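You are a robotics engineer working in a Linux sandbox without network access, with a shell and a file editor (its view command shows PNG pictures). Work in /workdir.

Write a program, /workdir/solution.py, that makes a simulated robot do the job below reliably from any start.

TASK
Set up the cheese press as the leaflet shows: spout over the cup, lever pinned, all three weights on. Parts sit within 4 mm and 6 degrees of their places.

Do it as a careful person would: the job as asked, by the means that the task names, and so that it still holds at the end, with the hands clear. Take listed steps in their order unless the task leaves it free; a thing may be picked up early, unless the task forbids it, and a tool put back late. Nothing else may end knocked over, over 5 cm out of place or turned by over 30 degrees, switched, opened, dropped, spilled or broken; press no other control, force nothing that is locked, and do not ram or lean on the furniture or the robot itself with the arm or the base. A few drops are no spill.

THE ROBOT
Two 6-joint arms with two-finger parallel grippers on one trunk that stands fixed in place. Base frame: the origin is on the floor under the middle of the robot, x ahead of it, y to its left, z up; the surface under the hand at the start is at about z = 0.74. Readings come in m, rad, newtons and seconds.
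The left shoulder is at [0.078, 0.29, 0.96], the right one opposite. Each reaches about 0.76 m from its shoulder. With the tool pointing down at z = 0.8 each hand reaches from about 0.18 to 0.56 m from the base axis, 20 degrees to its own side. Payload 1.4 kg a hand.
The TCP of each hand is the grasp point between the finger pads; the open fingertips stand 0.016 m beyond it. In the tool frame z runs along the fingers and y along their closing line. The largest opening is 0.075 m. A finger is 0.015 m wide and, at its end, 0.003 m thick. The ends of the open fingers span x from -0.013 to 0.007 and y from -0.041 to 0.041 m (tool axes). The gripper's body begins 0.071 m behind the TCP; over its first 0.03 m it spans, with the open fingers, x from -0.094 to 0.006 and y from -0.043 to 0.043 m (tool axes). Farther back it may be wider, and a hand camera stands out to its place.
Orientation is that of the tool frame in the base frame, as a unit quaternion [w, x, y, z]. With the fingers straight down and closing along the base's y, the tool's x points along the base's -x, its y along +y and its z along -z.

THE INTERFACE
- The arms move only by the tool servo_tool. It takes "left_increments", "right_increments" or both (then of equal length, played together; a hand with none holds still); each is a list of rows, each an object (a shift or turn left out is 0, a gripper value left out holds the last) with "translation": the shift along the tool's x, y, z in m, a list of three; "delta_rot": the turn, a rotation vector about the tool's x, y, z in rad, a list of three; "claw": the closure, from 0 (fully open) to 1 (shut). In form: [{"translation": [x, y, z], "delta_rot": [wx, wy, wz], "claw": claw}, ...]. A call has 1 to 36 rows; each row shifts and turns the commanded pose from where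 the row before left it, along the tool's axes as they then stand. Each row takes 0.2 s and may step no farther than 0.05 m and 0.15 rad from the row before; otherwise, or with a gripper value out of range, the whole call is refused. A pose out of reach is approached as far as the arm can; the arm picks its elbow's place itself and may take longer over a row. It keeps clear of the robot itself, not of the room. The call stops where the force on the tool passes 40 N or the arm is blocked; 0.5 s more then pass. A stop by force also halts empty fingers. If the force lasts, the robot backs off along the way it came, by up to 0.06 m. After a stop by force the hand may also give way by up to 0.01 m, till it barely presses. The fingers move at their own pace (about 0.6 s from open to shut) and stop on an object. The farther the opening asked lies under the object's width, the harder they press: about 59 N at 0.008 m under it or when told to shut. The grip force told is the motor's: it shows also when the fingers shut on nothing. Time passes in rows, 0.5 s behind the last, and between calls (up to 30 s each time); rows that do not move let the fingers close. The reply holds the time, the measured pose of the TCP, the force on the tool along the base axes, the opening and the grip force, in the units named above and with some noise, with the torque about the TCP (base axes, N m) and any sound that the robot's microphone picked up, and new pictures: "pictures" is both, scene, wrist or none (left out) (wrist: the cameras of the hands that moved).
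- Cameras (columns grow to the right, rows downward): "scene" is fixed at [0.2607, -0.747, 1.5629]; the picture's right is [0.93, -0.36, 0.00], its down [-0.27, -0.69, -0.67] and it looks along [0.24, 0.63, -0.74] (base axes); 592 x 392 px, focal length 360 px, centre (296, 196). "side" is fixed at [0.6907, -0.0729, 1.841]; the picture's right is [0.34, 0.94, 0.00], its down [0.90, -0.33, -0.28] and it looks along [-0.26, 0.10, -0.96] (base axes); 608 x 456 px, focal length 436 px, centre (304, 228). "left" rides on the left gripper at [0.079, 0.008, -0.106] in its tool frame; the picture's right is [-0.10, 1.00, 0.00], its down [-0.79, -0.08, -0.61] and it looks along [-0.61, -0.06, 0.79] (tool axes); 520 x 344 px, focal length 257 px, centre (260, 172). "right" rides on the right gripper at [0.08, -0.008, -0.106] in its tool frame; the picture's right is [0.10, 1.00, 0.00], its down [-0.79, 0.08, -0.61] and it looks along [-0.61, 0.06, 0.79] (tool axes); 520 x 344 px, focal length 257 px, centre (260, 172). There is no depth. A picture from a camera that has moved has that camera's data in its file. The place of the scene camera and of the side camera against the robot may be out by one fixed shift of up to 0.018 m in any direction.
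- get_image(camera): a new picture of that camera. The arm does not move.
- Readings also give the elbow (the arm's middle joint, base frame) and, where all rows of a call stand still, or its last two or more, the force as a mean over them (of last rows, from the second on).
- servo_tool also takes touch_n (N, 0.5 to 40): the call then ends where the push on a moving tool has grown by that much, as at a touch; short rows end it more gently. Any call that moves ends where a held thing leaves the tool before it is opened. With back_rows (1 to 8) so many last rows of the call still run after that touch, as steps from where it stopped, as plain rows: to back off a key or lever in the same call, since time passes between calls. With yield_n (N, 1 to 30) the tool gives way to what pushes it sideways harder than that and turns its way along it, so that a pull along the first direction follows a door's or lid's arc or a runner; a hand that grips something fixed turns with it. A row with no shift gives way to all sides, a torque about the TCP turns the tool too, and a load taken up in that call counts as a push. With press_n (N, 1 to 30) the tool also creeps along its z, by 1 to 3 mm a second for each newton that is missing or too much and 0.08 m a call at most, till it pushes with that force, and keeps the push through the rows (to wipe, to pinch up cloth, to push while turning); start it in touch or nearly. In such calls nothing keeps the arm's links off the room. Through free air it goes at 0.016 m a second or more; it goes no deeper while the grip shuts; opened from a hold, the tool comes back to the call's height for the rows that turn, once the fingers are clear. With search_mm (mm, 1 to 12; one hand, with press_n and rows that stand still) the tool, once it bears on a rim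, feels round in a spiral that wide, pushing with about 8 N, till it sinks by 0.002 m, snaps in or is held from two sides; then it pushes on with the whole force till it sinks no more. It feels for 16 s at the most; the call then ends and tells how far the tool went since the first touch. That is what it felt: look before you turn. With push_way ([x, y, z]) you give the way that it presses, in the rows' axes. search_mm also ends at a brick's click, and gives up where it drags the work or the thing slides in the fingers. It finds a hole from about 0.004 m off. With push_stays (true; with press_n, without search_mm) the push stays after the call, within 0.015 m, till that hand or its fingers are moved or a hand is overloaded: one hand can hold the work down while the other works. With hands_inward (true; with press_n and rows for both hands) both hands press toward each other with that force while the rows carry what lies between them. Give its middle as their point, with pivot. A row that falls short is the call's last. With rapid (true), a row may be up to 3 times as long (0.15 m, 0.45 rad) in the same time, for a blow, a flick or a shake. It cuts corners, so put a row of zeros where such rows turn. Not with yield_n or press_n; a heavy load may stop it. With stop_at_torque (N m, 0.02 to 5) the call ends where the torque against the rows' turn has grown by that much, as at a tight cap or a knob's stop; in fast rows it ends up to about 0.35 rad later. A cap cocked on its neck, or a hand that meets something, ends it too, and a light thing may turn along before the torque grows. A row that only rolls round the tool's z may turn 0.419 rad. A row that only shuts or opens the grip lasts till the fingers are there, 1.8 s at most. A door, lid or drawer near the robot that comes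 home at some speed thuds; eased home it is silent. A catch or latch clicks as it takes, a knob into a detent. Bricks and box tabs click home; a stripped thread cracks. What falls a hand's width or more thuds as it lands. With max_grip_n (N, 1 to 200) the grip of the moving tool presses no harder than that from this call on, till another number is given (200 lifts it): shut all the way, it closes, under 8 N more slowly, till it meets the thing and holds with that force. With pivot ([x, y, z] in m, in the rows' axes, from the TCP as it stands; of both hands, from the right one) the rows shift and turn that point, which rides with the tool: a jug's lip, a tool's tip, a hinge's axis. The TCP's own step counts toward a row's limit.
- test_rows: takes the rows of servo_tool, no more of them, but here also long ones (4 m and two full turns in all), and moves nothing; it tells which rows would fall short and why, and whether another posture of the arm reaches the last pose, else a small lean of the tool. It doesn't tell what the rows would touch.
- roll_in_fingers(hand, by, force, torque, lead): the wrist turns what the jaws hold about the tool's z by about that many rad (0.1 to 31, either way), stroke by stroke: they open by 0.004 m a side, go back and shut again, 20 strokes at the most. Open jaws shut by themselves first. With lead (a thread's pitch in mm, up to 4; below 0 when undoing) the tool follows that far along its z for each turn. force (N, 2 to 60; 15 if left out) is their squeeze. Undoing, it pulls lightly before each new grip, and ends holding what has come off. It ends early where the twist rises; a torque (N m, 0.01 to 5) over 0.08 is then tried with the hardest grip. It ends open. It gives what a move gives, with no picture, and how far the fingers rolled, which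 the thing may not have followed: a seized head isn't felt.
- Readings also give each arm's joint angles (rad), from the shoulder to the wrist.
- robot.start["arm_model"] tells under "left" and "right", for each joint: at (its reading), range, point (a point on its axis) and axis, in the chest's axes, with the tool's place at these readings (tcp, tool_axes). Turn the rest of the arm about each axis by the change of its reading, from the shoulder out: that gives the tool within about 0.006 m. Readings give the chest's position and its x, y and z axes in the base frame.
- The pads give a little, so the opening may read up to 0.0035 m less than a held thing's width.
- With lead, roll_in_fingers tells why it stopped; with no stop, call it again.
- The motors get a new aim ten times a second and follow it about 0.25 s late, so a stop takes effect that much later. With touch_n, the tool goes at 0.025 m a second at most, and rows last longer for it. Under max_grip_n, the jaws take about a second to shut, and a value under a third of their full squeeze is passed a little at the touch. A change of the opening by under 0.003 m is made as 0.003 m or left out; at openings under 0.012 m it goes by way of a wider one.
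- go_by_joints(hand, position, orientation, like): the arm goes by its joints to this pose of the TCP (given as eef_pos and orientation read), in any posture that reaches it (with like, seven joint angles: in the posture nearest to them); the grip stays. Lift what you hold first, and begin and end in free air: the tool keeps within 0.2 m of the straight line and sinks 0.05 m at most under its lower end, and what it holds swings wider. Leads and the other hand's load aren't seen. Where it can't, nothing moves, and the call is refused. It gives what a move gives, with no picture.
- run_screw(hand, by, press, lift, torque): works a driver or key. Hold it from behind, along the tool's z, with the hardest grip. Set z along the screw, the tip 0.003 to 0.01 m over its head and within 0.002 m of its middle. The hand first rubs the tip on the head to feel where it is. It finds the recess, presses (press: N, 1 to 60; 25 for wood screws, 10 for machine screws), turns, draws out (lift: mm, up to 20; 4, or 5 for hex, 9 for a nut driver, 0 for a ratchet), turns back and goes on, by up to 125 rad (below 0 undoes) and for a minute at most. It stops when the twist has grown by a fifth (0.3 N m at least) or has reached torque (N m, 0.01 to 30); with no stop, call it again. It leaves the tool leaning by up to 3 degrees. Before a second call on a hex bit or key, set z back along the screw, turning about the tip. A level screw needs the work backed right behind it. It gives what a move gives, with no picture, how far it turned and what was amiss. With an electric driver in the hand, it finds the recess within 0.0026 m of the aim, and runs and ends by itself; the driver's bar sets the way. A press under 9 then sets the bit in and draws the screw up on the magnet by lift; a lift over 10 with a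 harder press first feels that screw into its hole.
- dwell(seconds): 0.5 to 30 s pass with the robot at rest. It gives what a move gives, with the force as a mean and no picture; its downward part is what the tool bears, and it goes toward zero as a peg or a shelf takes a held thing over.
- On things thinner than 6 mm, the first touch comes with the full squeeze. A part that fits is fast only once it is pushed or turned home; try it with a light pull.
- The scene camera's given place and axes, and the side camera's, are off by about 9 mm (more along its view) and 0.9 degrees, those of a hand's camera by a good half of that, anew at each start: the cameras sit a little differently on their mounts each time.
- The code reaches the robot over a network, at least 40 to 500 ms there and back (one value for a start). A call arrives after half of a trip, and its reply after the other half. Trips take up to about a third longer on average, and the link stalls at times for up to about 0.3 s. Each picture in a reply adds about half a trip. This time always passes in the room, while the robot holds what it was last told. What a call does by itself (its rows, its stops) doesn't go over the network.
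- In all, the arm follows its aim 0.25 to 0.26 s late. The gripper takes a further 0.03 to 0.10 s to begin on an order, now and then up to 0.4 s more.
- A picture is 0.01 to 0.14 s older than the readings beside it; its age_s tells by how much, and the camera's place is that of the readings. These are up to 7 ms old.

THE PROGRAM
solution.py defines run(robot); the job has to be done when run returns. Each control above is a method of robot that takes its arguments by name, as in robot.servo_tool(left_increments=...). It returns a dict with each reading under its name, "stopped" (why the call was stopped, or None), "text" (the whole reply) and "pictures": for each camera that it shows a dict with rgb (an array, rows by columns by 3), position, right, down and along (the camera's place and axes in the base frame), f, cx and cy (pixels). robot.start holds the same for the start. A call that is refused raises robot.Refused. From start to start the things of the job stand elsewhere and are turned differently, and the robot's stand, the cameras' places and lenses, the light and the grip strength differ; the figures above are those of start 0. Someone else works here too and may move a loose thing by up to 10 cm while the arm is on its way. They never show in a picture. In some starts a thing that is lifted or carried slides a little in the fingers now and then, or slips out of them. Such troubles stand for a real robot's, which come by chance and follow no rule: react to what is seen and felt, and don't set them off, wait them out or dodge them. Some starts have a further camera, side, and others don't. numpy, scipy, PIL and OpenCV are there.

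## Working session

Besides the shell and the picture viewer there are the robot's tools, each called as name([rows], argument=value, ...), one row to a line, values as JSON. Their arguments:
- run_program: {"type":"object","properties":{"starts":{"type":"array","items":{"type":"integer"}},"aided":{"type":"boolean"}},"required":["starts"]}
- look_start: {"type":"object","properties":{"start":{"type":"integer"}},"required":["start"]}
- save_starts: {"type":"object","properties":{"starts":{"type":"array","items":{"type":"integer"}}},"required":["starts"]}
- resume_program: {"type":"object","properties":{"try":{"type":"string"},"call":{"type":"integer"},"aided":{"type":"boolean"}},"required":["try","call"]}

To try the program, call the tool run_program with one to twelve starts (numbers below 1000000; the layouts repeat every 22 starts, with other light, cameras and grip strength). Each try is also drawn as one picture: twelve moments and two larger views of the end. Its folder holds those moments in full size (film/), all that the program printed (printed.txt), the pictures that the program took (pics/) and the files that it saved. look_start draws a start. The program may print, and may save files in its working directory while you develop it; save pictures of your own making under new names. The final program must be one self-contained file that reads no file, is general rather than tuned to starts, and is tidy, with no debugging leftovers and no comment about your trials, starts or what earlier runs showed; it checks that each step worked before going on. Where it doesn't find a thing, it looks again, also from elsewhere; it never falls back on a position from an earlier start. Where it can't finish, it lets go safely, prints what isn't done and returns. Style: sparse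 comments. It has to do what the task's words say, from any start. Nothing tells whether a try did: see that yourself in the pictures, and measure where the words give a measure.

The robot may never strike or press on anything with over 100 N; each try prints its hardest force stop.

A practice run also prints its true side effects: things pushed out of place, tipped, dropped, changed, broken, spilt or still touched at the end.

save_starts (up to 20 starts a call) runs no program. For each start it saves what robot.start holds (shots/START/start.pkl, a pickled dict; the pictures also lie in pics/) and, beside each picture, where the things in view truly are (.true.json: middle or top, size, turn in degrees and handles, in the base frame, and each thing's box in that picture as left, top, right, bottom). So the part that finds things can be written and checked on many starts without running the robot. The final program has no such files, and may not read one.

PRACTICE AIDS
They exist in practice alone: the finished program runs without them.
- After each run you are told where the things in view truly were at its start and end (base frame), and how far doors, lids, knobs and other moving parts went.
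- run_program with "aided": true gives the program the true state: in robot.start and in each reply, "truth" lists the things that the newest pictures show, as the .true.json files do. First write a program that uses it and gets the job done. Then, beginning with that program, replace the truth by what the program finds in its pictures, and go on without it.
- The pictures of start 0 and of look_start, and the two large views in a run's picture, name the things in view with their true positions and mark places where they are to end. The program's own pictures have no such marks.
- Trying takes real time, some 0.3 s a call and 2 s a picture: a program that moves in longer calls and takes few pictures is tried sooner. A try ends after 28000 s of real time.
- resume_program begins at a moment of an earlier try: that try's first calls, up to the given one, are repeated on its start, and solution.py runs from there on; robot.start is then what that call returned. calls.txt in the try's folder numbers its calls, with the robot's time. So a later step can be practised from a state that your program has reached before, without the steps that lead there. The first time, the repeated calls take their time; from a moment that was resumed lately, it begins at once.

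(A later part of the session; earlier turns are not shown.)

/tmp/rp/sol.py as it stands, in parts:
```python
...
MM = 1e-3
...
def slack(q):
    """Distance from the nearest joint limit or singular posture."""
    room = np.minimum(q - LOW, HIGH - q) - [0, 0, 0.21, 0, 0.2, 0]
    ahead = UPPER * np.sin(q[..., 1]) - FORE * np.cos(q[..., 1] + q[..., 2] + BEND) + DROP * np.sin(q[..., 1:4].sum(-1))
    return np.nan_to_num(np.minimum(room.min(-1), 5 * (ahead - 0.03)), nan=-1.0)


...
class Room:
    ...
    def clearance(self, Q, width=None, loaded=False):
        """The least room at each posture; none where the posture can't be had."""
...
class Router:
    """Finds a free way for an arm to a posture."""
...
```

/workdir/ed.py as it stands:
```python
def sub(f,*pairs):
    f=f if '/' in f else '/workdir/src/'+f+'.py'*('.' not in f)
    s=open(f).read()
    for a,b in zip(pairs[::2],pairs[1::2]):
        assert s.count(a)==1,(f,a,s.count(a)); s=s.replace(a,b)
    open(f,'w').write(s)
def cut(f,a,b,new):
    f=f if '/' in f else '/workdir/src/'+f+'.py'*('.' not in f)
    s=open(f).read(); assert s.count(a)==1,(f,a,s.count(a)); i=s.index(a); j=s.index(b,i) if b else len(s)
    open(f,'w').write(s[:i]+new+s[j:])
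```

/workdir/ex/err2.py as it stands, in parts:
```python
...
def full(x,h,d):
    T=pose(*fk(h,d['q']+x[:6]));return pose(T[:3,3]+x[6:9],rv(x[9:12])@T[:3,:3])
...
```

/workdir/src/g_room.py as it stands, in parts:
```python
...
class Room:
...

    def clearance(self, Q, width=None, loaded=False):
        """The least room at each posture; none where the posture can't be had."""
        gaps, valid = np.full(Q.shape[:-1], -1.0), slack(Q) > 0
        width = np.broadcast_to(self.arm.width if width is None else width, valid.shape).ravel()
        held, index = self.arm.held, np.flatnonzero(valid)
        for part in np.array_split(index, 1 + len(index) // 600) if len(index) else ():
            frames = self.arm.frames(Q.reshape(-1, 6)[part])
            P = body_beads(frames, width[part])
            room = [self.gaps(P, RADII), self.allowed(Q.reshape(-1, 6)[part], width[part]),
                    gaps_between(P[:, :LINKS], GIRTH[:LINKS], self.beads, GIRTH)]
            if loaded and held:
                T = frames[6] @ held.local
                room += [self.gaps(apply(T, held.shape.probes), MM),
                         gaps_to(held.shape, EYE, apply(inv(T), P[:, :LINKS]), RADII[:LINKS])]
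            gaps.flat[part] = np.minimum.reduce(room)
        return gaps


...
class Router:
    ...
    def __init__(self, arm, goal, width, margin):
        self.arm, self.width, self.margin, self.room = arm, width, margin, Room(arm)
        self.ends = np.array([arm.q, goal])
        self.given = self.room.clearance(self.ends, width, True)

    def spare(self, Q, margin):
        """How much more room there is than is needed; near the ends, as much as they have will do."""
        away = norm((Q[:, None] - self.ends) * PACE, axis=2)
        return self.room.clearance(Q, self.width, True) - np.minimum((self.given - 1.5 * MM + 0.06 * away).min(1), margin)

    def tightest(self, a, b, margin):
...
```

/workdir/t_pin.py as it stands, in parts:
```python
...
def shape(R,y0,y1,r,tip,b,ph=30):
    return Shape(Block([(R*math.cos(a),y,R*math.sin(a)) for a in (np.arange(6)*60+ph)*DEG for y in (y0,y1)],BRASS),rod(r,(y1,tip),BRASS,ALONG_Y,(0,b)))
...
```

```bash
cd /workdir; cat src/e_vision.py
```

```text
# ------------------------------------------------------------------- vision

class Eye:
    """A hand camera at some pose, and what stands in its way."""

    def __init__(self, world, arm, tool, width):
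        self.world, self.arm = world, arm
        self.f, self.centre, self.size = arm.lens
        self.pose = tool @ arm.camera.local
        self.fingers = finger_poses(tool, width)
        other = world.other(arm)
        self.beads = body_beads(other.links, other.width)

    def pixels(self, P):
        return self.centre + self.f * P[..., :2] / np.maximum(P[..., 2:], 1e-3)

    def rays(self, rows_columns):
        uv = rows_columns[:, ::-1]
        return np.c_[(uv - self.centre) / self.f, np.ones(len(uv))] @ self.pose[:3, :3].T

    def ground(self, rows_columns):
        D = self.rays(rows_columns)
        return self.pose[:2, 3] + D[:, :2] * (TABLE - self.pose[2, 3]) / np.minimum(D[:, 2:], -0.01)

    def shows(self, P, screens):
        """Indices of the points that are in the picture and not behind anything."""
        C = apply(inv(self.pose), P)
        uv, eye = self.pixels(C), self.pose[:3, 3]
        index = np.flatnonzero((C[:, 2] > 0.03) & (uv > 4).all(1) & (uv < self.size - 5).all(1))
        for shape, T, grow in screens:
            near = index[self.grazes(P[index], apply(T, shape.middle)[None], shape.radius)]
            if len(near):
                back = inv(T)
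                index = np.setdiff1d(index, near[shape.hides(apply(back, P[near]), apply(back, eye), grow)], True)
        return index[~self.grazes(P[index], self.beads, RADII + 2 * MM)]

    def grazes(self, P, centres, radii):
        eye = self.pose[:3, 3]
        ray, off = P - eye, centres - eye
        length, along = (ray * ray).sum(1)[:, None], ray @ off.T
        t = np.clip(along / length, 0, 1)
        return ((off * off).sum(1) - 2 * t * along + t * t * length < radii ** 2).any(1)

    def screens(self, without=None):
        return ([(FINGER, T, 1.2 * MM) for T in self.fingers] + [(SHELF, EYE, 0.0)]
                + [(t.shape, t.pose, 0.3 * MM) for t in self.world.known() if t is not without])

    def sight(self, shape, T, screens, most=260):
        return Sight(self, shape, T, screens + [(shape, T, -0.2 * MM)], most)


class Sight:
    """The edges of one shape that one camera should see."""

    def __init__(self, eye, shape, T, screens, most):
        self.eye, self.shape, self.T, self.screens = eye, shape, T, screens
        self.M = inv(eye.pose) @ T
        rows, weight, rim = shape.features(inv(self.M)[:3, 3])
        self.rows, self.weight, self.rim = rows, weight, rim
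        stride = max(1, len(rows) // (3 * most))
        index = np.arange(0, len(rows), stride)
        index = index[eye.shows(apply(T, rows[index, 0]), screens)]
        if len(index) > most:
            stride *= len(index) / most
            index = index[np.linspace(0, len(index) - 1, most).astype(int)]
        self.rows, self.rim = rows[index], rim[index]
        self.length = np.minimum(self.project(np.zeros(6))[3] * stride, 12)
        self.weight = weight[index] * self.length

    def motion(self, P, z):
        """Pixels of points of the shape, and how they move with its twist."""
        M = self.M @ nudge(z)
        C = apply(M, P)
        D = np.zeros((len(P), 2, 3))
        D[:, 0, 0] = D[:, 1, 1] = 1
        D[:, :, 2] = -C[:, :2] / C[:, 2:]
        D = D * (self.eye.f / C[:, 2])[:, None, None] @ M[:3, :3]
        return self.eye.pixels(C), np.concatenate([D, -D @ skew(P)], 2)

    def project(self, z):
        uv, J = self.motion(self.rows[:, 0], z)
        along = (J[:, :, :3] @ self.rows[:, 1, :, None])[..., 0]
        normal = unit(along[:, ::-1] * [-1, 1])
        out = (J[:, :, :3] @ self.rows[:, 2:].sum(1)[:, :, None])[..., 0]
        normal *= np.where((normal * out).sum(1) < 0, -1, 1)[:, None]
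        return uv, normal, J, norm(along, axis=1) * STEP

    def rates(self, z):
        uv, normal, J, _ = self.project(z)
        return uv, normal, (normal[:, None] @ J)[:, 0]

    def bare(self, z):
        """The share of the shape's surface at which the picture shows only the table."""
        P = apply(self.T @ nudge(z), self.shape.skin)
        P = P[self.eye.shows(P, self.screens[:-1])]
        u, v = self.eye.pixels(apply(inv(self.eye.pose), P)).round().astype(int).T
        return self.eye.green()[v, u].sum() / (len(P) + 25)


class View(Eye):
    """A picture that was taken."""

    def __init__(self, world, arm, picture):
        super().__init__(world, arm, arm.tool, arm.width)
        self.rgb = picture['rgb']
        self.image = cv2.GaussianBlur(self.rgb.astype(np.float32), (0, 0), 0.6)
        self.painted = None

    def labels(self):
        """The tint of each pixel, judged against the table's."""
        if self.painted is None:
            r, g, b = np.moveaxis(np.log(self.image + 4) - self.arm.table, -1, 0)
            red, blue = r - g, b - g
            grey, wood = (blue > 0.07) & (red < 0.32), (red > 0.6) | (red > 0.44) & (blue + 1.1 * red > 0.34)
            burnt = (self.image[..., 0] > 205) & (self.image[..., 2] > 140)
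            self.painted = np.select(
                [(red < 0.09) & (np.abs(blue + 0.03) < 0.15) & (g < 0.6) & ~burnt, blue - red > 0.3, grey & (g < -0.12), grey,
                 burnt, blue + 1.1 * red < 0.05, (red > 0.32) & (g < -0.3), wood],
                [GREEN, BLUE, BLACK, WHITE, PALE, BRASS, DARK, RED], PALE).astype(np.uint8)
        return self.painted

    def green(self):
        return cv2.erode(np.uint8(self.labels() == GREEN), np.ones((5, 5), np.uint8))

    @functools.lru_cache(5)
    def edge_maps(self):
        """Edge strength in eight directions, at three degrees of blur."""
        gx, gy = (cv2.Sobel(self.image, cv2.CV_32F, *d) / 8 for d in ((1, 0), (0, 1)))
        xx, yy, xy = (np.einsum('ijk,ijk->ij', a, b) for a, b in ((gx, gx), (gy, gy), (gx, gy)))
        power = [np.sqrt(np.maximum(c * c * xx + s * s * yy + 2 * c * s * xy, 0))
                 for c, s in ((math.cos(a), math.sin(a)) for a in np.arange(8) * math.pi / 8)]
        strength, maps = [np.clip((power[k] - 1.7 * power[k - 4] - 3) / 15, 0, 1) for k in range(8)], {}
        for r in (1, 3, 6):
            disc = cv2.getStructuringElement(cv2.MORPH_ELLIPSE, (2 * r + 1,) * 2)
            wide = [cv2.GaussianBlur(cv2.dilate(s, disc), (0, 0), 0.7 * r) for s in strength]
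            layers = np.stack([m - 0.7 * cv2.blur(m, (41, 41)) for m in wide]).astype(np.float16)
            maps[r] = np.pad(layers, ((0, 0), (1, 1), (1, 1)), constant_values=0.1)
        return maps

    def nearest_edge(self, uv, normal, reach):
        """Offset of the likeliest edge along each normal, and how clear it is."""
        d = np.arange(-reach - 1.5, reach + 1.6, 0.5)
        profile = 0
        for side in (-1, 0, 1):
            X = ((uv + side * normal[:, ::-1] * [1, -1])[:, None] + d[:, None] * normal[:, None]).astype(np.float32)
            profile = profile + cv2.remap(self.image, X[..., 0], X[..., 1], cv2.INTER_LINEAR,
                                          borderMode=cv2.BORDER_REPLICATE) / 3
        G = norm(profile[:, 4:] - profile[:, :-4], axis=2) / 2
        d, middle = d[3:-3], G[:, 1:-1]
        peak = (middle >= G[:, :-2]) & (middle > G[:, 2:]) & (middle > 4.5)
        merit = peak * np.minimum(middle, 25) * np.exp(-(d / reach) ** 2)
        i, j = np.arange(len(uv)), merit.argmax(1)
        a, b, c = G[i, j], G[i, j + 1], G[i, j + 2]
        offset = d[j] + 0.25 * np.clip((a - c) / np.minimum(a - 2 * b + c, -1e-6), -1, 1)
        return offset, (merit.max(1) > 0) * np.minimum(b / 14, 1)


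def about_middle(shape, T, cov):
    """A covariance along the room's axes at the shape's middle, as one of its own twist."""
    A = adjoint(inv(T) @ pose(apply(T, shape.middle)))
    return A @ cov @ A.T


def root(cov):
    values, vectors = np.linalg.eigh(cov)
    return vectors * np.sqrt(np.maximum(values, 0))


def anneal(sights, cov, random, tries=3000):
    """The twist within cov that lays the edges best onto those in the pictures."""
    L, total = root(cov), sum(s.weight.sum() for s in sights)
    picks = [random.choice(len(s.rows), max(1, int(160 * s.weight.sum() / total)), p=s.weight / s.weight.sum())
             for s in sights]

    def linear(x):
        for s, i in zip(sights, picks):
            uv, normal, J, _ = s.project(L @ x)
            way = np.round(np.arctan2(normal[i, 1], normal[i, 0]) * 8 / math.pi).astype(int) % 8
            yield s.eye, uv[i] - J[i] @ L @ x, way, J[i].reshape(-1, 6) @ L

    def score(X, blur):
        merit = -0.5 * (X * X).sum(1)
        for view, uv, way, J in parts:
            U = np.clip(uv + (X @ J.T).reshape(len(X), -1, 2) + 1.5, 0, view.size + 1).astype(int)
            merit += 0.6 * view.edge_maps()[blur][way, U[..., 1], U[..., 0]].sum(1, dtype=np.float32)
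        return merit

    parts = list(linear(np.zeros(6)))
    J = np.concatenate([p[3] for p in parts])
    _, gain, axes = np.linalg.svd(J / math.sqrt(len(J) / 2), full_matrices=False)
    X = 1.2 * random.standard_normal((int(tries * np.clip(gain[0] / 10, 0.2, 4)), 6))
    for blur, pixels, keep in ((6, 4, 150), (6, 3, 100), (3, 2, 60), (3, 1.5, 40), (1, 1, 20), (1, 0.6, 10)):
        if blur < 6 or gain[0] > 4:
            X = X[np.argsort(-score(X, blur))[:keep]]
            if gain[0] > 10 and blur == 3:
                parts = list(linear(X[0]))
            Y = np.repeat(X, 600 // keep, 0)
            X = np.r_[X, Y + (random.standard_normal(Y.shape) * np.minimum(pixels / (gain + 1e-9), 0.5)) @ axes]
    return L @ X[score(X, 1).argmax()]


EDGE_TRUST, SWELL = 0.3, 0.2


def align(sights, cov, z, mean=np.zeros(6)):
    """Refines a twist on the nearest edges; also gives its information and the share of edges found.

    A seventh unknown lets the whole outline swell or shrink a little, as it does with blur and shade."""
    z, mean, cov = np.r_[z, 0], np.r_[mean, 0], block_diag(cov, 1)
    for reach in (3.5, 2.5, 2, 2):
        found = []
        for s in sights:
            uv, normal, A = s.rates(z[:6])
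            A = np.c_[A, s.rim * np.hypot(SWELL, SWELL * MM * norm(A[:, :3], axis=1))]
            offset, clear = s.eye.nearest_edge(uv + z[6] * A[:, 6:] * normal, normal, reach)
            found.append((A, offset + A @ z, clear * s.weight))
        A, target, weight = (np.concatenate(column) for column in zip(*found))
        for _ in range(3):
            miss = target - A @ z
            W = EDGE_TRUST * weight / (1 + (miss / (0.4 * reach)) ** 2) ** 2
            information, gradient = A.T @ (A * W[:, None]), A.T @ (W * target)
            z = mean + cov @ np.linalg.solve(np.eye(7) + information @ cov, gradient - information @ mean)
    hits, tied = weight * np.exp(-(target - A @ z) ** 2), information[:6, 6] / (information[6, 6] + 1)
    return (z[:6], information[:6, :6] - np.outer(tied, information[6, :6]), gradient[:6] - tied * gradient[6],
            hits.sum() / sum(s.weight.sum() for s in sights))


def blur_of(sight, cov):
    """How far, in pixels, the edges may be from where they are expected."""
    A = sight.rates(np.zeros(6))[2]
    return math.sqrt(np.average(((A @ cov) * A).sum(1), weights=sight.weight))


Match = namedtuple('Match', 'share bare information gradient')


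def match(view, thing, cov):
    """How a thing fits a picture near where it is expected; None if too little of it is in view."""
    sight, z = view.sight(thing.shape, thing.pose, view.screens(thing)), np.zeros(6)
    if sight.weight.sum() < 40:
        return None
    if blur_of(sight, cov) > 1.3:
        z = anneal([sight], cov, view.world.random)
        moved = view.sight(thing.shape, thing.pose @ nudge(z), sight.screens[:-1])
        if moved.weight.sum() < 40:
            return None
        sight.rows, sight.weight, sight.rim = moved.rows, moved.weight, moved.rim
    z, information, gradient, share = align([sight], cov, z)
    return Match(share, sight.bare(z) > (0.3 if thing.kind == 'pan' else 0.06), information, gradient)


SLIPS = (0.03, 0.1), (0.3, 0.3), (1, 0.33)


def track(view, thing, slip=None, content=0.35, least=0.35):
    """Updates the filter from one thing in one picture. True: seen, False: not there, None: can't tell.

    The farther it would have slipped, the better it has to fit there."""
    camera = view.arm.camera
    view.pose, view.fingers = camera.pose, finger_poses(view.arm.tool, view.arm.width)
    cov = thing.doubt(camera)
    best, thing.share, slipped = match(view, thing, cov), 0.0, 0
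    for scale, gain in SLIPS if best and slip is not None else ():
        if best.bare or best.share < min(content, 0.95 - gain):
            other = match(view, thing, cov + scale * slip)
            if other and not other.bare and other.share > (0.5 if best.bare else max(0.62, best.share + gain)):
                best, slipped = other, scale
    if slipped:
        thing.loosen(slipped * slip)
    if best:
        thing.share = best.share
    if not best or best.bare or best.share < least:
        return False if best and best.bare else None
    floor = about_middle(thing.shape, thing.pose, spread(2.5, 1) if thing.kind in ('rack', 'leaflet') else spread(0.15, 0.06))
    damping = np.linalg.inv(np.eye(6) + best.information @ floor)
    view.world.learn(thing, camera, damping @ best.information, damping @ best.gradient)
    return True


def finger_slip(thing):
    A = adjoint(inv(thing.local))
    return A @ spread((6, 1, 6), (3, 12, 3)) @ A.T


def regain(view, thing):
    """Looks whether a held thing has swung round between the fingers."""
    local, options = thing.local, []
    for angle in (20, -20, 40, -40, 60, -60, 85, -85):
        thing.local = rot(1, angle * DEG) @ local
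        found = match(view, thing, thing.doubt(view.arm.camera) + finger_slip(thing))
        if found and not found.bare and found.share > 0.6:
            options.append((found.share, thing.local))
    thing.local = max(options, key=lambda option: option[0], default=(0, local))[1]
    if options:
        thing.loosen(finger_slip(thing))
    return bool(options) and track(view, thing)


class Jaws:
    """The outline of the open fingers, as a shape."""

    def __init__(self, width):
        rows = np.concatenate([edge_rows(stations(a, b), unit(b - a), UP, UP)
                               for a, b in zip(FINGER_OUTLINE, FINGER_OUTLINE[1:])])
        rows[:, 0, 1] += width / 2
        self.rows = np.r_[rows, rows * [1, -1, 1]]

    def features(self, eye):
        return self.rows, np.full(len(self.rows), 0.7), np.zeros(len(self.rows), bool)


def find_mount(view):
    """Learns from the fingers how the camera sits on the hand."""
    arm = view.arm
    sight = Sight(view, Jaws(arm.width), arm.tool, [], 260)
    cov = arm.doubt(arm.camera)
    z = anneal([sight], 2.5 * cov, view.world.random, 8000)
    z, information, gradient, share = align([sight], cov, z)
    if share > 0.6:
        view.world.learn(arm, arm.camera, information, gradient)
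    return share > 0.6
```

```bash
cd /workdir; cat src/f_search.py; cat dev/hooks.py
```

```text
# ----------------------------------------------------------- finding things

LIKENESS = np.array([
    # green pale red brass black white blue dark hidden
    [1, 0, 0, 0, 0, 0, 0, 0, 0],
    [-2.5, 1, -0.1, 0.3, -0.4, 0.2, -0.4, 0.2, 0],
    [-2.5, 0.15, 1, 0, -0.3, -0.4, -0.4, 0.8, 0],
    [-1.2, 0.1, 0, 1.3, -0.3, -0.2, -0.4, 0.2, 0],
    [-2.5, -0.3, -0.4, -0.4, 1, 0, 0, -0.1, 0],
    [-2.5, 0.5, -0.4, -0.2, 0.1, 1, -0.4, -0.2, 0],
    [-2.0, 0.6, -0.4, -0.4, 0.3, 0.7, 1.8, -0.1, 0],
    [-2.5, 0.2, 0.7, -0.1, 0.2, -0.4, -0.4, 1, 0],
    [1, 1, 1, 1, 1, 1, 1, 1, 0],
    [-0.8, 0.2, -0.4, -0.2, 0.5, 1.4, -0.4, -0.2, 0]], np.float32)
LOOKALIKES = {'lever': [shift(z=10) @ rot(2, a) @ rot(0, b) @ shift(z=-10) for a, b in grid((0, math.pi), (0, HALF))],
              'post': [shift(z=z) @ rot(0, a) @ rot(2, b) for z, a in ((0, 0), (182, math.pi)) for b in (0, HALF)],
              'plunger': [EYE, rot(2, HALF)], 'rack': [EYE, rot(2, math.pi)]}


class Top:
    """The outline of as much of the table as has been seen."""

    def __init__(self, views, earlier=None):
        P = [earlier.corners] if earlier else [[(0.35, 0), (0.4, 0), (0.35, 0.05)]]
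        for view in views:
            ground = view.ground(4 * np.argwhere(view.green()[::4, ::4]))
            P.append(ground[norm(ground - view.pose[:2, 3], axis=1) < 0.9])
        P = np.concatenate(P)
        outline = cv2.convexHull(P[P[:, 0] > 0.12].astype(np.float32))
        hull = ConvexHull(cv2.approxPolyDP(outline, 0.003, True)[:, 0])
        self.corners, self.sides = hull.points[hull.vertices], hull.equations

    def beyond(self, P):
        return (P[..., :2] @ self.sides[:, :2].T + self.sides[:, 2]).max(-1)


@functools.lru_cache(None)
def resting_poses(shape):
    """The ways in which a shape can lie on a flat top."""
    if shape is SHAPES['pin']:
        return shape.upright @ rot(1, np.arange(6) * 60 * DEG)
    points = shape.edges[:, 0]
    hull, poses = ConvexHull(points), []
    for corners, (*normal, offset) in zip(points[hull.simplices], hull.equations):
        shares = np.linalg.lstsq((corners - shape.centre).T, normal, rcond=None)[0]
        if shares.min() > -1e-6 and all(T[2, :3] @ normal > -0.99 for T in poses):
            poses.append(pose(-offset * UP, Rotation.align_vectors([-UP], [normal])[0].as_matrix()))
    return np.array(poses)


class Clues:
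    """The colours in some pictures that neither the robot nor the known things account for."""

    def __init__(self, views, thing):
        self.views, self.thing, self.shape, self.random = views, thing, thing.shape, thing.world.random
        self.tints, self.rays, self.top = sorted(set(thing.shape.tints)), [], Top(views, thing.world.top)
        self.leaflet = thing.world.things['leaflet']
        main = np.bincount(thing.shape.tints).argmax()
        self.maps = [self.paint(view, thing, main) for view in views]
        self.rays = np.concatenate(self.rays)

    def paint(self, view, thing, main):
        def cover(solid, T):
            C = apply(inv(view.pose) @ T, solid.rows[:, 0])
            uv, mask = view.pixels(C[C[:, 2] > 0.02]) / 2, np.zeros_like(labels)
            if len(uv) > 2:
                cv2.fillConvexPoly(mask, cv2.convexHull(uv.round().astype(np.int32)), 1)
            return cv2.dilate(mask, None) > 0

        plain, screens = view.labels()[::2, ::2], view.screens(thing)
        labels, pixels = plain.copy(), np.argwhere(np.isin(plain, (PALE, RED, DARK, BLACK)))
        labels[tuple(pixels[self.top.beyond(view.ground(2 * pixels)) > -0.004].T)] = HIDDEN
        if thing.kind == 'post' and self.leaflet.known:
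            screens = [screen for screen in screens if screen[0] is not self.leaflet.shape]
            paper = cover(self.leaflet.shape.solids[0], self.leaflet.pose)
            labels[paper] = np.where(plain == WHITE, GREEN, plain)[paper]
        for shape, T, _ in screens:
            for solid in shape.solids:
                alike = (LIKENESS[solid.tint] > 0.1) | (shape in (FINGER, SHELF))
                labels[cover(solid, T) & alike[labels]] = HIDDEN
        C = apply(inv(view.pose), view.beads)
        for (u, v), r in zip(view.pixels(C[C[:, 2] > 0.05]) / 2, (view.f * RADII / C[:, 2])[C[:, 2] > 0.05]):
            cv2.circle(labels, (int(u), int(v)), int(0.6 * r), HIDDEN, -1)
        D = view.rays(2 * np.argwhere(LIKENESS[main][labels] > 0.75))
        self.rays.append(np.stack(np.broadcast_arrays(view.pose[:3, 3], D), 1)[D[:, 2] < -0.1])
        maps = cv2.GaussianBlur(LIKENESS[[GREEN, HIDDEN] + self.tints].T[labels], (0, 0), 0.7)
        return np.pad(maps, ((1, 1), (1, 1), (0, 0)))

    def hints(self, cells):
        """How much of the thing's colour is seen at each place, from 0 to 1."""
        eye, D = np.moveaxis(self.rays[::1 + len(self.rays) // 3000], 1, 0)
        spots = eye + D * (TABLE + 0.015 - eye[:, 2:]) / D[:, 2:]
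        counts = np.sqrt((cdist(cells, spots) < 0.03).sum(1))
        return counts / (counts.max() + 1)

    def merit(self, T, n=40, m=40, skin=None):
        """How well the colours fit each of the poses, at n points inside and m around."""
        P = apply(T, np.r_[self.shape.skin[:n] if skin is None else skin, self.shape.halo[:m]]).astype(np.float32)
        layer = 2 + np.searchsorted(self.tints, self.shape.tints[:n])
        total, seen, free = 0, 1.0, P[:, n:, 2] < TABLE
        for view, maps in zip(self.views, self.maps):
            C = apply(inv(view.pose).astype(np.float32), P)
            u, v = np.moveaxis(np.clip(view.pixels(C) / 2 + 1.5, 0, view.size // 2 + 1).astype(int), -1, 0)
            total = total + maps[v[:, :n], u[:, :n], layer].mean(1)
            seen = seen + maps[v[:, :n], u[:, :n], 1].mean(1)
            free = np.maximum(free, maps[v[:, n:], u[:, n:], 0])
        sunk = (np.minimum(P[:, :n, 2] - TABLE, clearances(self.thing, P[:, :n, None], 0)) < -2 * MM).mean(1)
        sunk += 0.3 * (self.top.beyond(P[:, :8]) > 0.02).mean(1)
        return total / seen * (1 + 1 / len(self.views)) + 0.6 * free.mean(1) - 3 * sunk

    def varied(self, T, merit, toll):
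        """Orders poses by merit, less a toll for each better one at the same place."""
        cell = np.round(apply(T, self.shape.middle[None])[:, 0, :2] / 0.05) @ [100, 1]
        order = np.lexsort((-merit, cell))
        rank = np.arange(len(T)) - np.searchsorted(cell[order], cell[order])
        return order[np.argsort(toll * rank - merit[order])]

    def possible(self, T, near):
        middle = apply(T, self.shape.middle[None])[:, 0]
        possible = (self.top.beyond(middle) < 0) & (near is None or norm(middle - near, axis=1) < 0.25)
        if self.leaflet.known:
            x, y, _ = apply(inv(self.leaflet.pose), middle).T
            possible &= ((y < -0.01) | (np.abs(x) > 0.21)) & (middle[:, 0] < 0.8)
        return possible

    def guesses(self, attitudes, height, free, near):
        """Poses that fit the colours; free, from 0 to 1, is how far they may stray from the attitudes and the height."""
        n, random = 50000, self.random
        if not len(self.rays):
            return []
        T = rot(2, random.uniform(0, 2 * math.pi, n)) @ attitudes[random.integers(len(attitudes), size=n)]
        if free:
            T = nudge(np.c_[np.zeros((n, 3)), random.normal(0, 0.7 * free, (n, 3)) * random.random((n, 1)) ** 2]) @ T
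            T[:, 2, 3] += height + 0.06 * free * random.random(n) ** 1.5 - apply(T, self.shape.skin[:20])[..., 2].min(1)
        T[:, 2, 3] += TABLE
        point = apply(T, self.shape.skin[random.integers(len(self.shape.skin), size=n), None])[:, 0]
        eye, D = np.moveaxis(self.rays[random.integers(len(self.rays), size=n)], 1, 0)
        T[:, :3, 3] += eye + D * ((point[:, 2] - eye[:, 2]) / D[:, 2])[:, None] - point
        T = T[self.possible(T, near)]
        T = T[self.varied(T, random.random(len(T)), 0.005)[:16000 if self.shape.radius > 0.06 or free else 4000]]
        if not len(T):
            return []
        T = T[self.varied(T, self.merit(T, 7, 1), 0.01)[:1500]]
        merit = self.merit(T, 25, 15)
        axes = np.array([1, 1, free] + [1.2 / self.shape.radius * a for a in (free, free, 1)])
        wide = max(10, self.shape.radius / MM / 5)
        for size in np.geomspace(wide, 1.3, 11 if free else 7):
            keep = 60 if size > 9 else 30 if size > 4 else 12
            T = T[self.varied(T, merit, 0.06)[:keep]]
            twists = random.standard_normal((500 // keep, len(T), 6)) * axes * size * MM
            twists[0] = 0
            about = pose(apply(T, self.shape.middle[None])[:, 0])
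            T = about @ nudge(twists.reshape(-1, 6)).reshape(-1, len(T), 4, 4) @ inv(about) @ T
            merit = (self.merit(T.reshape(-1, 4, 4)) + self.possible(T.reshape(-1, 4, 4), near) - 1).reshape(T.shape[:2])
            T, merit = T[merit.argmax(0), np.arange(T.shape[1])], merit.max(0)
        if self.shape is SHAPES['pan']:
            turned = T[:, None] @ rot(2, np.arange(0, 360, 6) * DEG)
            spout = grid((-6, 0, 6), (-70, -80, -88, -96), (7,)) * MM
            T = turned[np.arange(len(T)), self.merit(turned.reshape(-1, 4, 4), 12, 1, spout).reshape(len(T), -1).argmax(1)]
            merit = self.merit(T)
        best = []
        for i in np.argsort(-merit):
            marks = apply(T[i], self.shape.skin[:30])
            if all(np.abs(self.shape.distance(apply(inv(B), marks))).max() > 6 * MM for B in best):
                best.append(T[i])
        return best[:3]


def fit(views, thing, T, cov, most=200):
    """Lays a thing's edges onto those in several pictures; gives the pose and the share of edges found."""
    for doubt in (cov, cov / 4):
        sights = [v.sight(thing.shape, T, v.screens(thing), most) for v in views]
        sights = [s for s in sorted(sights, key=lambda s: -s.weight.sum())[:4] if s.weight.sum() > 25]
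        if not sights:
            return T, 0.0
        views, doubt = [s.eye for s in sights], about_middle(thing.shape, T, doubt)
        z = align(sights, doubt, anneal(sights, doubt, thing.world.random, 1500))[0]
        T = T @ nudge(z)
    slip = about_middle(thing.shape, T, spread(1.3, 0.4))
    shares = [align([s], slip, z, z)[3] for s in sights]
    return T, np.average(shares, weights=[s.weight.sum() ** 0.5 for s in sights])


def fit_roughly(view, thing, T):
    """The same for each quarter turn, with a camera that may be askew by some degrees."""
    ray = np.r_[unit(apply(T, thing.shape.middle) - view.pose[:3, 3]), 0, 0, 0]
    cov = spread(12, 4) + np.outer(ray, ray) * 0.02 ** 2
    fits = [fit([view], thing, turned, cov) for turned in T @ rot(2, np.arange(4) * HALF)]
    fits.append(fit([view], thing, max(fits, key=lambda f: f[1])[0], cov))
    return max(fits, key=lambda f: f[1])


def clearances(thing, P, far=0.035):
    """The room between each row of points and the other known things."""
    gaps = [gaps_to(t.shape, t.pose, P, 0, far) for t in thing.world.known() if t is not thing]
    return np.minimum.reduce(gaps + [np.full(P.shape[:-2], far)])


def settled(shape, T):
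    """The nearest pose in which a shape rests on the table, how far it sinks to get there and how far it tips."""
    rests = resting_poses(shape)
    rest, at = rests[np.argmax(rests[:, 2, :3] @ T[2, :3])], apply(T, shape.centre)
    sink, lean = at[2] - TABLE - apply(rest, shape.centre)[2], np.cross(T[:3, :3] @ rest[2, :3], UP)
    return pose(at - sink * UP) @ nudge(np.r_[0, 0, 0, lean]) @ pose(-at) @ T, abs(sink), norm(lean)


Find = namedtuple('Find', 'merit share pose')


def find(views, thing, near=None, roughly=False):
    """Looks for a thing in pictures, anywhere on the table; tells whether it was found."""
    shape, clues, found = thing.shape, Clues(views, thing), []
    rests, turn = resting_poses(shape), min(10, 0.35 / shape.radius)
    over = pose(shape.middle) @ rot(1 if thing.kind == 'pan' else 0, math.pi) @ pose(-shape.middle)

    def judge(T, cov, most=200):
        T, share = fit_roughly(views[0], thing, T) if roughly else fit(views, thing, T, cov, most)
        if free and clearances(thing, apply(T, shape.probes)) > 6 * MM:
            T, share = fit(views, thing, settled(shape, T)[0], spread((6, 6, 0.7), (0.3, 0.3, turn)), most)
        toppled = T[2, 2] < 0.5 and thing.kind in ('cup', 'pan', 'mold', 'follower')
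        return Find(share + 0.5 * clues.merit(T[None], 150, 150)[0] - 0.04 * min(stage, 2) - 0.1 * toppled, share, T)

    def best(finds):
        return max(finds, key=lambda f: f.merit, default=Find(0, 0, EYE))

    fallen = [(rests, 0, 0), (rests, 0.017, 0.12), (rests, 0, 1), (rests, 0, 1)]
    for stage, (attitudes, height, free) in enumerate([(shape.upright[None], 0, 0)] + fallen * (thing.kind in MASS)):
        cov = spread(4, turn) if free else spread((4, 4, 0.7), (0.3, 0.3, turn))
        found.append(best(judge(T, cov) for T in clues.guesses(attitudes, height, free, near)))
        if thing.kind in LOOKALIKES and found[-1].merit > 0.3:
            found[-1] = best(judge(found[-1].pose @ S, cov * (1.5 if free else 0.15), 700) for S in LOOKALIKES[thing.kind])
        if found[-1].pose[2, 2] < -0.9:
            found.append(judge(found[-1].pose @ over, cov))
        if best(found).merit > (1.25 if thing.kind == 'spindle' else 1.0):
            break
    merit, share, T = best(found)
    thing.debug = [(round(float(f[0]), 2), round(float(f[1]), 2)) for f in found]
    if merit < max(0.88, 1.38 - share) or share < (0.7 if roughly else 0.4):
        return False
    if thing.kind in ('bar', 'lever', 'weight') and T[2, 2] < -0.2:
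        T = T @ over
    if roughly:
        camera = views[0].arm.camera
        thing.reset(inv(camera.pose) @ T, about_middle(shape, T, spread(3, 0.7)), camera)
        thing.attach(None)
    else:
        thing.reset(T, about_middle(shape, T, spread(2, min(3, 0.12 / shape.radius))))
    thing.known, thing.fitted, thing.share = True, False, share
    lay_down(thing, 12 if roughly else 1)
    return True


def lay_down(thing, leeway=1):
    """Takes in that a thing rests on the table, where it nearly seems to."""
    T, sink, lean = settled(thing.shape, thing.pose)
    if sink < 3 * MM * leeway and lean < min(0.06, 3 * MM / thing.shape.radius) * leeway:
        A = adjoint(inv(thing.pose) @ pose(apply(thing.pose, thing.shape.centre)))
        thing.world.assume(thing, None, T, A @ spread((500, 500, 0.3), (0.1, 0.1, 90)) @ A.T)
import re, resource, pickle as _pickle, time as _time, traceback as _tb, os as _os
cv2.setNumThreads(1)
np.set_printoptions(precision=1, suppress=True, linewidth=200)
RESUME = UPTO = None
LIMIT, PATCH = 1500, ''
_NAME = {'cheese press base': 'base', 'guide post': 'post', 'cross bar': 'bar', 'plunger': 'plunger', 'press lever': 'lever', 'pivot pin': 'pin', 'weight spindle': 'spindle', 'iron weight': 'weight', 'follower': 'follower', 'whey cup': 'cup', 'curd mold': 'mold', 'drip pan': 'pan'}
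_tap = None


def say(*a):
    if _tap and a[0] is not None: print('%4d %6.1f' % (_tap.n, _tap.clock), *a, file=_tap.text, flush=True)


class Tap:
    def __init__(s, robot):
        global _tap
        s.robot, s.start, s.Refused, s.n, s.clock, s.last = robot, robot.start, robot.Refused, 0, 0, robot.start
        s.f, s.text, _tap = open('log.pkl', 'wb'), open('log.txt', 'w'), s
        s.keep('start', {}, robot.start)

    def keep(s, *rec):
        _pickle.dump((s.n, *rec), s.f); s.f.flush()

    def __getattr__(s, name):
        def call(**k):
            if s.clock > LIMIT: raise SystemExit
            r = getattr(s.robot, name)(**k)
            s.n += 1; s.clock = r.get('clock', s.clock); s.last = {**s.last, **r}
            s.keep(name, k, {**r, 'pictures': {c: {**p, 'rgb': cv2.imencode('.jpg', p['rgb'], [1, 97, cv2.IMWRITE_JPEG_SAMPLING_FACTOR, cv2.IMWRITE_JPEG_SAMPLING_FACTOR_444])[1]} for c, p in r.get('pictures', {}).items()}})
            extra = {x: v for x, v in r.items() if v and not x.startswith(('left_', 'right_', 'chest')) and x not in ('clock', 'text', 'pictures', 'truth') and 'allow a turn' not in x and not x.startswith('stop') or x == 'stopped' and v}
            if extra: say('   !!', name, extra)
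            return r
        return call


def _wrap(owner, name, before=None, after=None):
    f = owner[name] if isinstance(owner, dict) else getattr(owner, name)
    def g(*a, **k):
        if before: say(before(*a, **k))
        t0 = _time.process_time()
        r = f(*a, **k)
        if after: say(after(r, *a, **k), '[%.1fs]' % (_time.process_time() - t0) if _time.process_time() - t0 > 1.5 else '')
        return r
    owner.__setitem__(name, g) if isinstance(owner, dict) else setattr(owner, name, g)


def _err(t):
    c = [np.array(x['centre']) for x in _tap.last.get('truth') or [] if _NAME.get(x['name']) == t.kind]
    if not c: return ''
    e = min((t.middle - x for x in c), key=norm) * 1e3
    return '(%.1f %.1f %.1f)' % tuple(e) if norm(e) > 1.5 or t.holder else ''


def _looked(seen, job, arm, *wanted):
    w = job.world
    _tap.keep('look', arm.name, dict(cam=arm.camera.pose, tools=[a.tool for a in w.arms], beads=[body_beads(a.links, a.width) for a in w.arms], things={t.name: t.pose for t in w.known()}))
    return '    look %s ' % arm.name[0] + ' '.join('%s%s%.0f%s' % (t.name[:3], ':' if t in seen else '?', 100 * (getattr(t, 'share', 0) or 0), _err(t)) for t in w.things.values() if t in seen or t in wanted)


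def _glid(r, job, arm, T, *a, **k):
    f = _tap.last[arm.name + '_contact_force']
    return '      glide %s off %s lead %s F %s' % (arm.name[0], apart(T, arm.tool) * 1e3, arm.lead[:3] * 1e3, np.array(f))


def _at(arm, T): return '%s (%.3f %.3f %.3f) pitch %.0f' % (arm.name, *T[:3, 3], math.acos(-T[2, 2]) / DEG)


_g = globals()
_wrap(Pilot, 'look', after=_looked)
_wrap(Pilot, 'glide', after=_glid)
_wrap(Pilot, 'travel', after=lambda r, j, arm, *a: '    travel ' + _at(arm, arm.tool))
_wrap(Pilot, 'grip', after=lambda r, j, arm, o, **k: '    grip %s %.1f -> %.1f mm %.0f N' % (arm.name, o * 1e3, arm.width * 1e3, _tap.last[arm.name + '_finger_force']))
_wrap(Pilot, 'mislay', lambda j, t: '  MISLAID ' + t.name)
_wrap(Pilot, 'seek', lambda j, t, *a, **k: '  SEEK ' + t.name)
_wrap(_g, 'regain', after=lambda r, v, t: '  REGAIN %s %s' % (t.name, r))
_wrap(Job, 'inspect', lambda j: 'STEP inspect')
_wrap(Pilot, 'calibrate', after=lambda r, j, a: '  calibrated %s dq %s t %s base %s' % (a.name, a.errors[:6] / DEG, a.errors[11:14] * 1e3, _err(j.world.base)))
_wrap(_g, 'find', after=lambda r, v, t, *a, **k: '  find %s %s %s tilt %.0f %s %s' % (t.name, r, t.middle * 1e3, math.acos(min(1, t.pose[2, 2])) / DEG, _err(t) if r else '', ' '.join('%.2f/%.2f' % d for d in sorted(t.debug)[::-1][:3])))
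_wrap(_g, 'plan', after=lambda m, t, *a, **k: '  plan %s: %s cost %.1f %s' % (t.name, m.kind, m.cost, _at(m.arm, t.pose @ m.first.grip)) if m else '  plan None')
_wrap(Job, 'recover', lambda j, t, e: '  TROUBLE %s: %s' % (t.name, e))
_wrap(Job, 'misfit', after=lambda r, j, t, s: '  misfit %s %.1f mm %.1f %.1f deg' % (t.name, r[0] * 1e3, r[1] / DEG, r[2] / DEG) if r[0] < .03 else None)
_wrap(Job, 'look_over', lambda j, t, *a: '  LOOK_OVER ' + t[0].name)
_wrap(PinFit, 'thread', lambda f: '  THREAD', lambda r, f: '  threaded %s %s' % (r, _fitlog(f)))
def _fitlog(f): return 'gap %.1f off %s F %s' % (f.gap * 1e3, apart(f.target(f.gap), f.arm.tool) * 1e3, np.array(_tap.last[f.arm.name + '_contact_force']))
_wrap(Pilot, 'shove', after=lambda r, j, m, *a: '      shove F %s' % [np.array(_tap.last[x.name + '_contact_force']) for x in m[0]] if len(next(iter(m[-1].values()))) > 1 and next(iter(m[-1].values()))[1].any() else None)
_wrap(Fit, 'press', after=lambda r, f, *a: '      press %s %s' % (a, _fitlog(f)))
for _n in ('slide', 'tip_in', 'enter'): _wrap(Fit, _n, after=lambda r, f, *a, _n=_n: '    %s %s %s' % (_n, r, _fitlog(f)))
_wrap(Fit, 'run', lambda f: '  FIT %s %s' % (f.thing.name, f.arm.name))
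_wrap(Fit, 'withdraw', lambda f: '  WITHDRAW %s gap %.1f' % (f.thing.name, f.gap * 1e3))
for _n in ('take', 'put_down', 'hand_over'): _wrap(Job, _n, lambda j, a, t, *x, _n=_n: '  %s %s %s' % (_n.upper(), t.name, a.name))


class _P(_pickle.Pickler):
    def persistent_id(s, o):
        if isinstance(o, type) and _g.get(o.__name__) is o and o.__module__ == Job.__module__: return 'c' + o.__name__
        if isinstance(o, Shape): return 's' + next(k for k, v in SHAPES.items() if v is o)
        if isinstance(o, (Tap, View)): return 'r'


class _U(_pickle.Unpickler):
    def persistent_load(s, i): return _g[i[1:]] if i[0] == 'c' else SHAPES[i[1:]] if i[0] == 's' else None


_mount = Job.mount


def _mount_saved(job, step, *a, **k):
    if UPTO and not a and STEPS.index(step) >= UPTO: raise SystemExit
    with open('ck_%d_%.2f.pkl' % (_tap.n, _tap.clock), 'wb') as f: _P(f).dump((_tap.n, job))
    say('STEP', step.name + '(aside)' * bool(a))
    r = _mount(job, step, *a, **k)
    say('DONE' if r else 'FAILED', step.name)
    return r


Job.mount, _run, _clear, _Job = _mount_saved, run, Job.clear_the_way, Job


def run(robot):
    tap = Tap(robot)
    try:
        if robot.start['clock'] > 0:
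            import glob
            found = [p for p in glob.glob('/workdir/runs/*_start%s/ck_*_*.pkl' % re.search(r'start(\d+)', _os.getcwd()).group(1)) if abs(float(p[:-4].split('_')[-1]) - robot.start['clock']) < 0.9]
            tap.n, job = min((_U(open(p, 'rb')).load() for p in ([RESUME] if RESUME else found)), key=lambda c: sum(norm(a.q - np.delete(robot.start[a.name + '_joint angles'], 2)) for a in c[1].world.arms))
            say('resume', robot.start['clock'], [norm(a.q - np.delete(robot.start[a.name + '_joint angles'], 2)) for a in job.world.arms])
            tap.clock = robot.start['clock']; exec(PATCH)
            job.robot, job.views = tap, []
            for a in job.world.arms: a.__dict__.setdefault('drag', np.zeros(6)); a.__dict__.setdefault('barred', [])
            Job.survey, Job.__new__, Job.__init__ = (lambda j: None), (lambda c, r: job), (lambda j, r: None)
            type(job).clear_the_way = _clear if not job.world.things['cup'].fitted else lambda j: None
            _run(tap)
        else:
            _run(tap)
    except SystemExit:
        pass
    except Exception:
        say(_tb.format_exc()); print(_tb.format_exc()[-600:])
    say('END cpu %.0f mem %d' % (_time.process_time(), resource.getrusage(0).ru_maxrss / 1e3))
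```

```bash
cd /workdir
python - <<'E'
from ed import *
sub('g_room', '''    def clearance(self, Q, width=None, loaded=False):
        """The least room at each posture; none where the posture can't be had."""
        gaps, valid = np.full(Q.shape[:-1], -1.0), slack(Q) > 0''', '''    def clearance(self, Q, width=None, loaded=False, least=0.0):
        """The least room at each posture; none where the posture has no more than the least slack."""
        gaps, valid = np.full(Q.shape[:-1], -1.0), slack(Q) > least''')
sub('g_room', '''        self.given = self.room.clearance(self.ends, width, True)
''', '''        self.least = min(0, slack(self.ends).min() - 0.01)
        self.given = self.room.clearance(self.ends, width, True, self.least)
''')
sub('g_room', '''        return self.room.clearance(Q, self.width, True) - np.minimum((self.given - 1.5 * MM + 0.06 * away).min(1), margin)
''', '''        needed = np.minimum((self.given - 1.5 * MM + 0.06 * away).min(1), margin)
        return self.room.clearance(Q, self.width, True, self.least) - needed
''')
E
for f in runs/018_start*/log.txt runs/017_start*/log.txt; do grep -o "[a-z]\{3\}?[1-9][0-9]*" $f | sed "s|^|$(echo $f | cut -d/ -f2) |"; done | awk '{split($2,a,"?"); k=$1" "a[1]; s[k]=s[k]" "a[2]} END{for(k in s) print k, s[k]}' | sort
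```

```text
017_start113 pan  3
017_start117 pin  21 22
017_start117 spi  20
017_start129 spi  34
017_start129 wei  27
017_start131 spi  33
018_start132 cup  3
018_start132 wei  26
018_start138 bas  32
018_start140 fol  32
018_start140 plu  35
018_start141 bas  1 4
018_start141 mol  10
018_start141 pan  6 7 3 5
018_start148 plu  18
018_start150 pin  20 27
018_start150 spi  34
```

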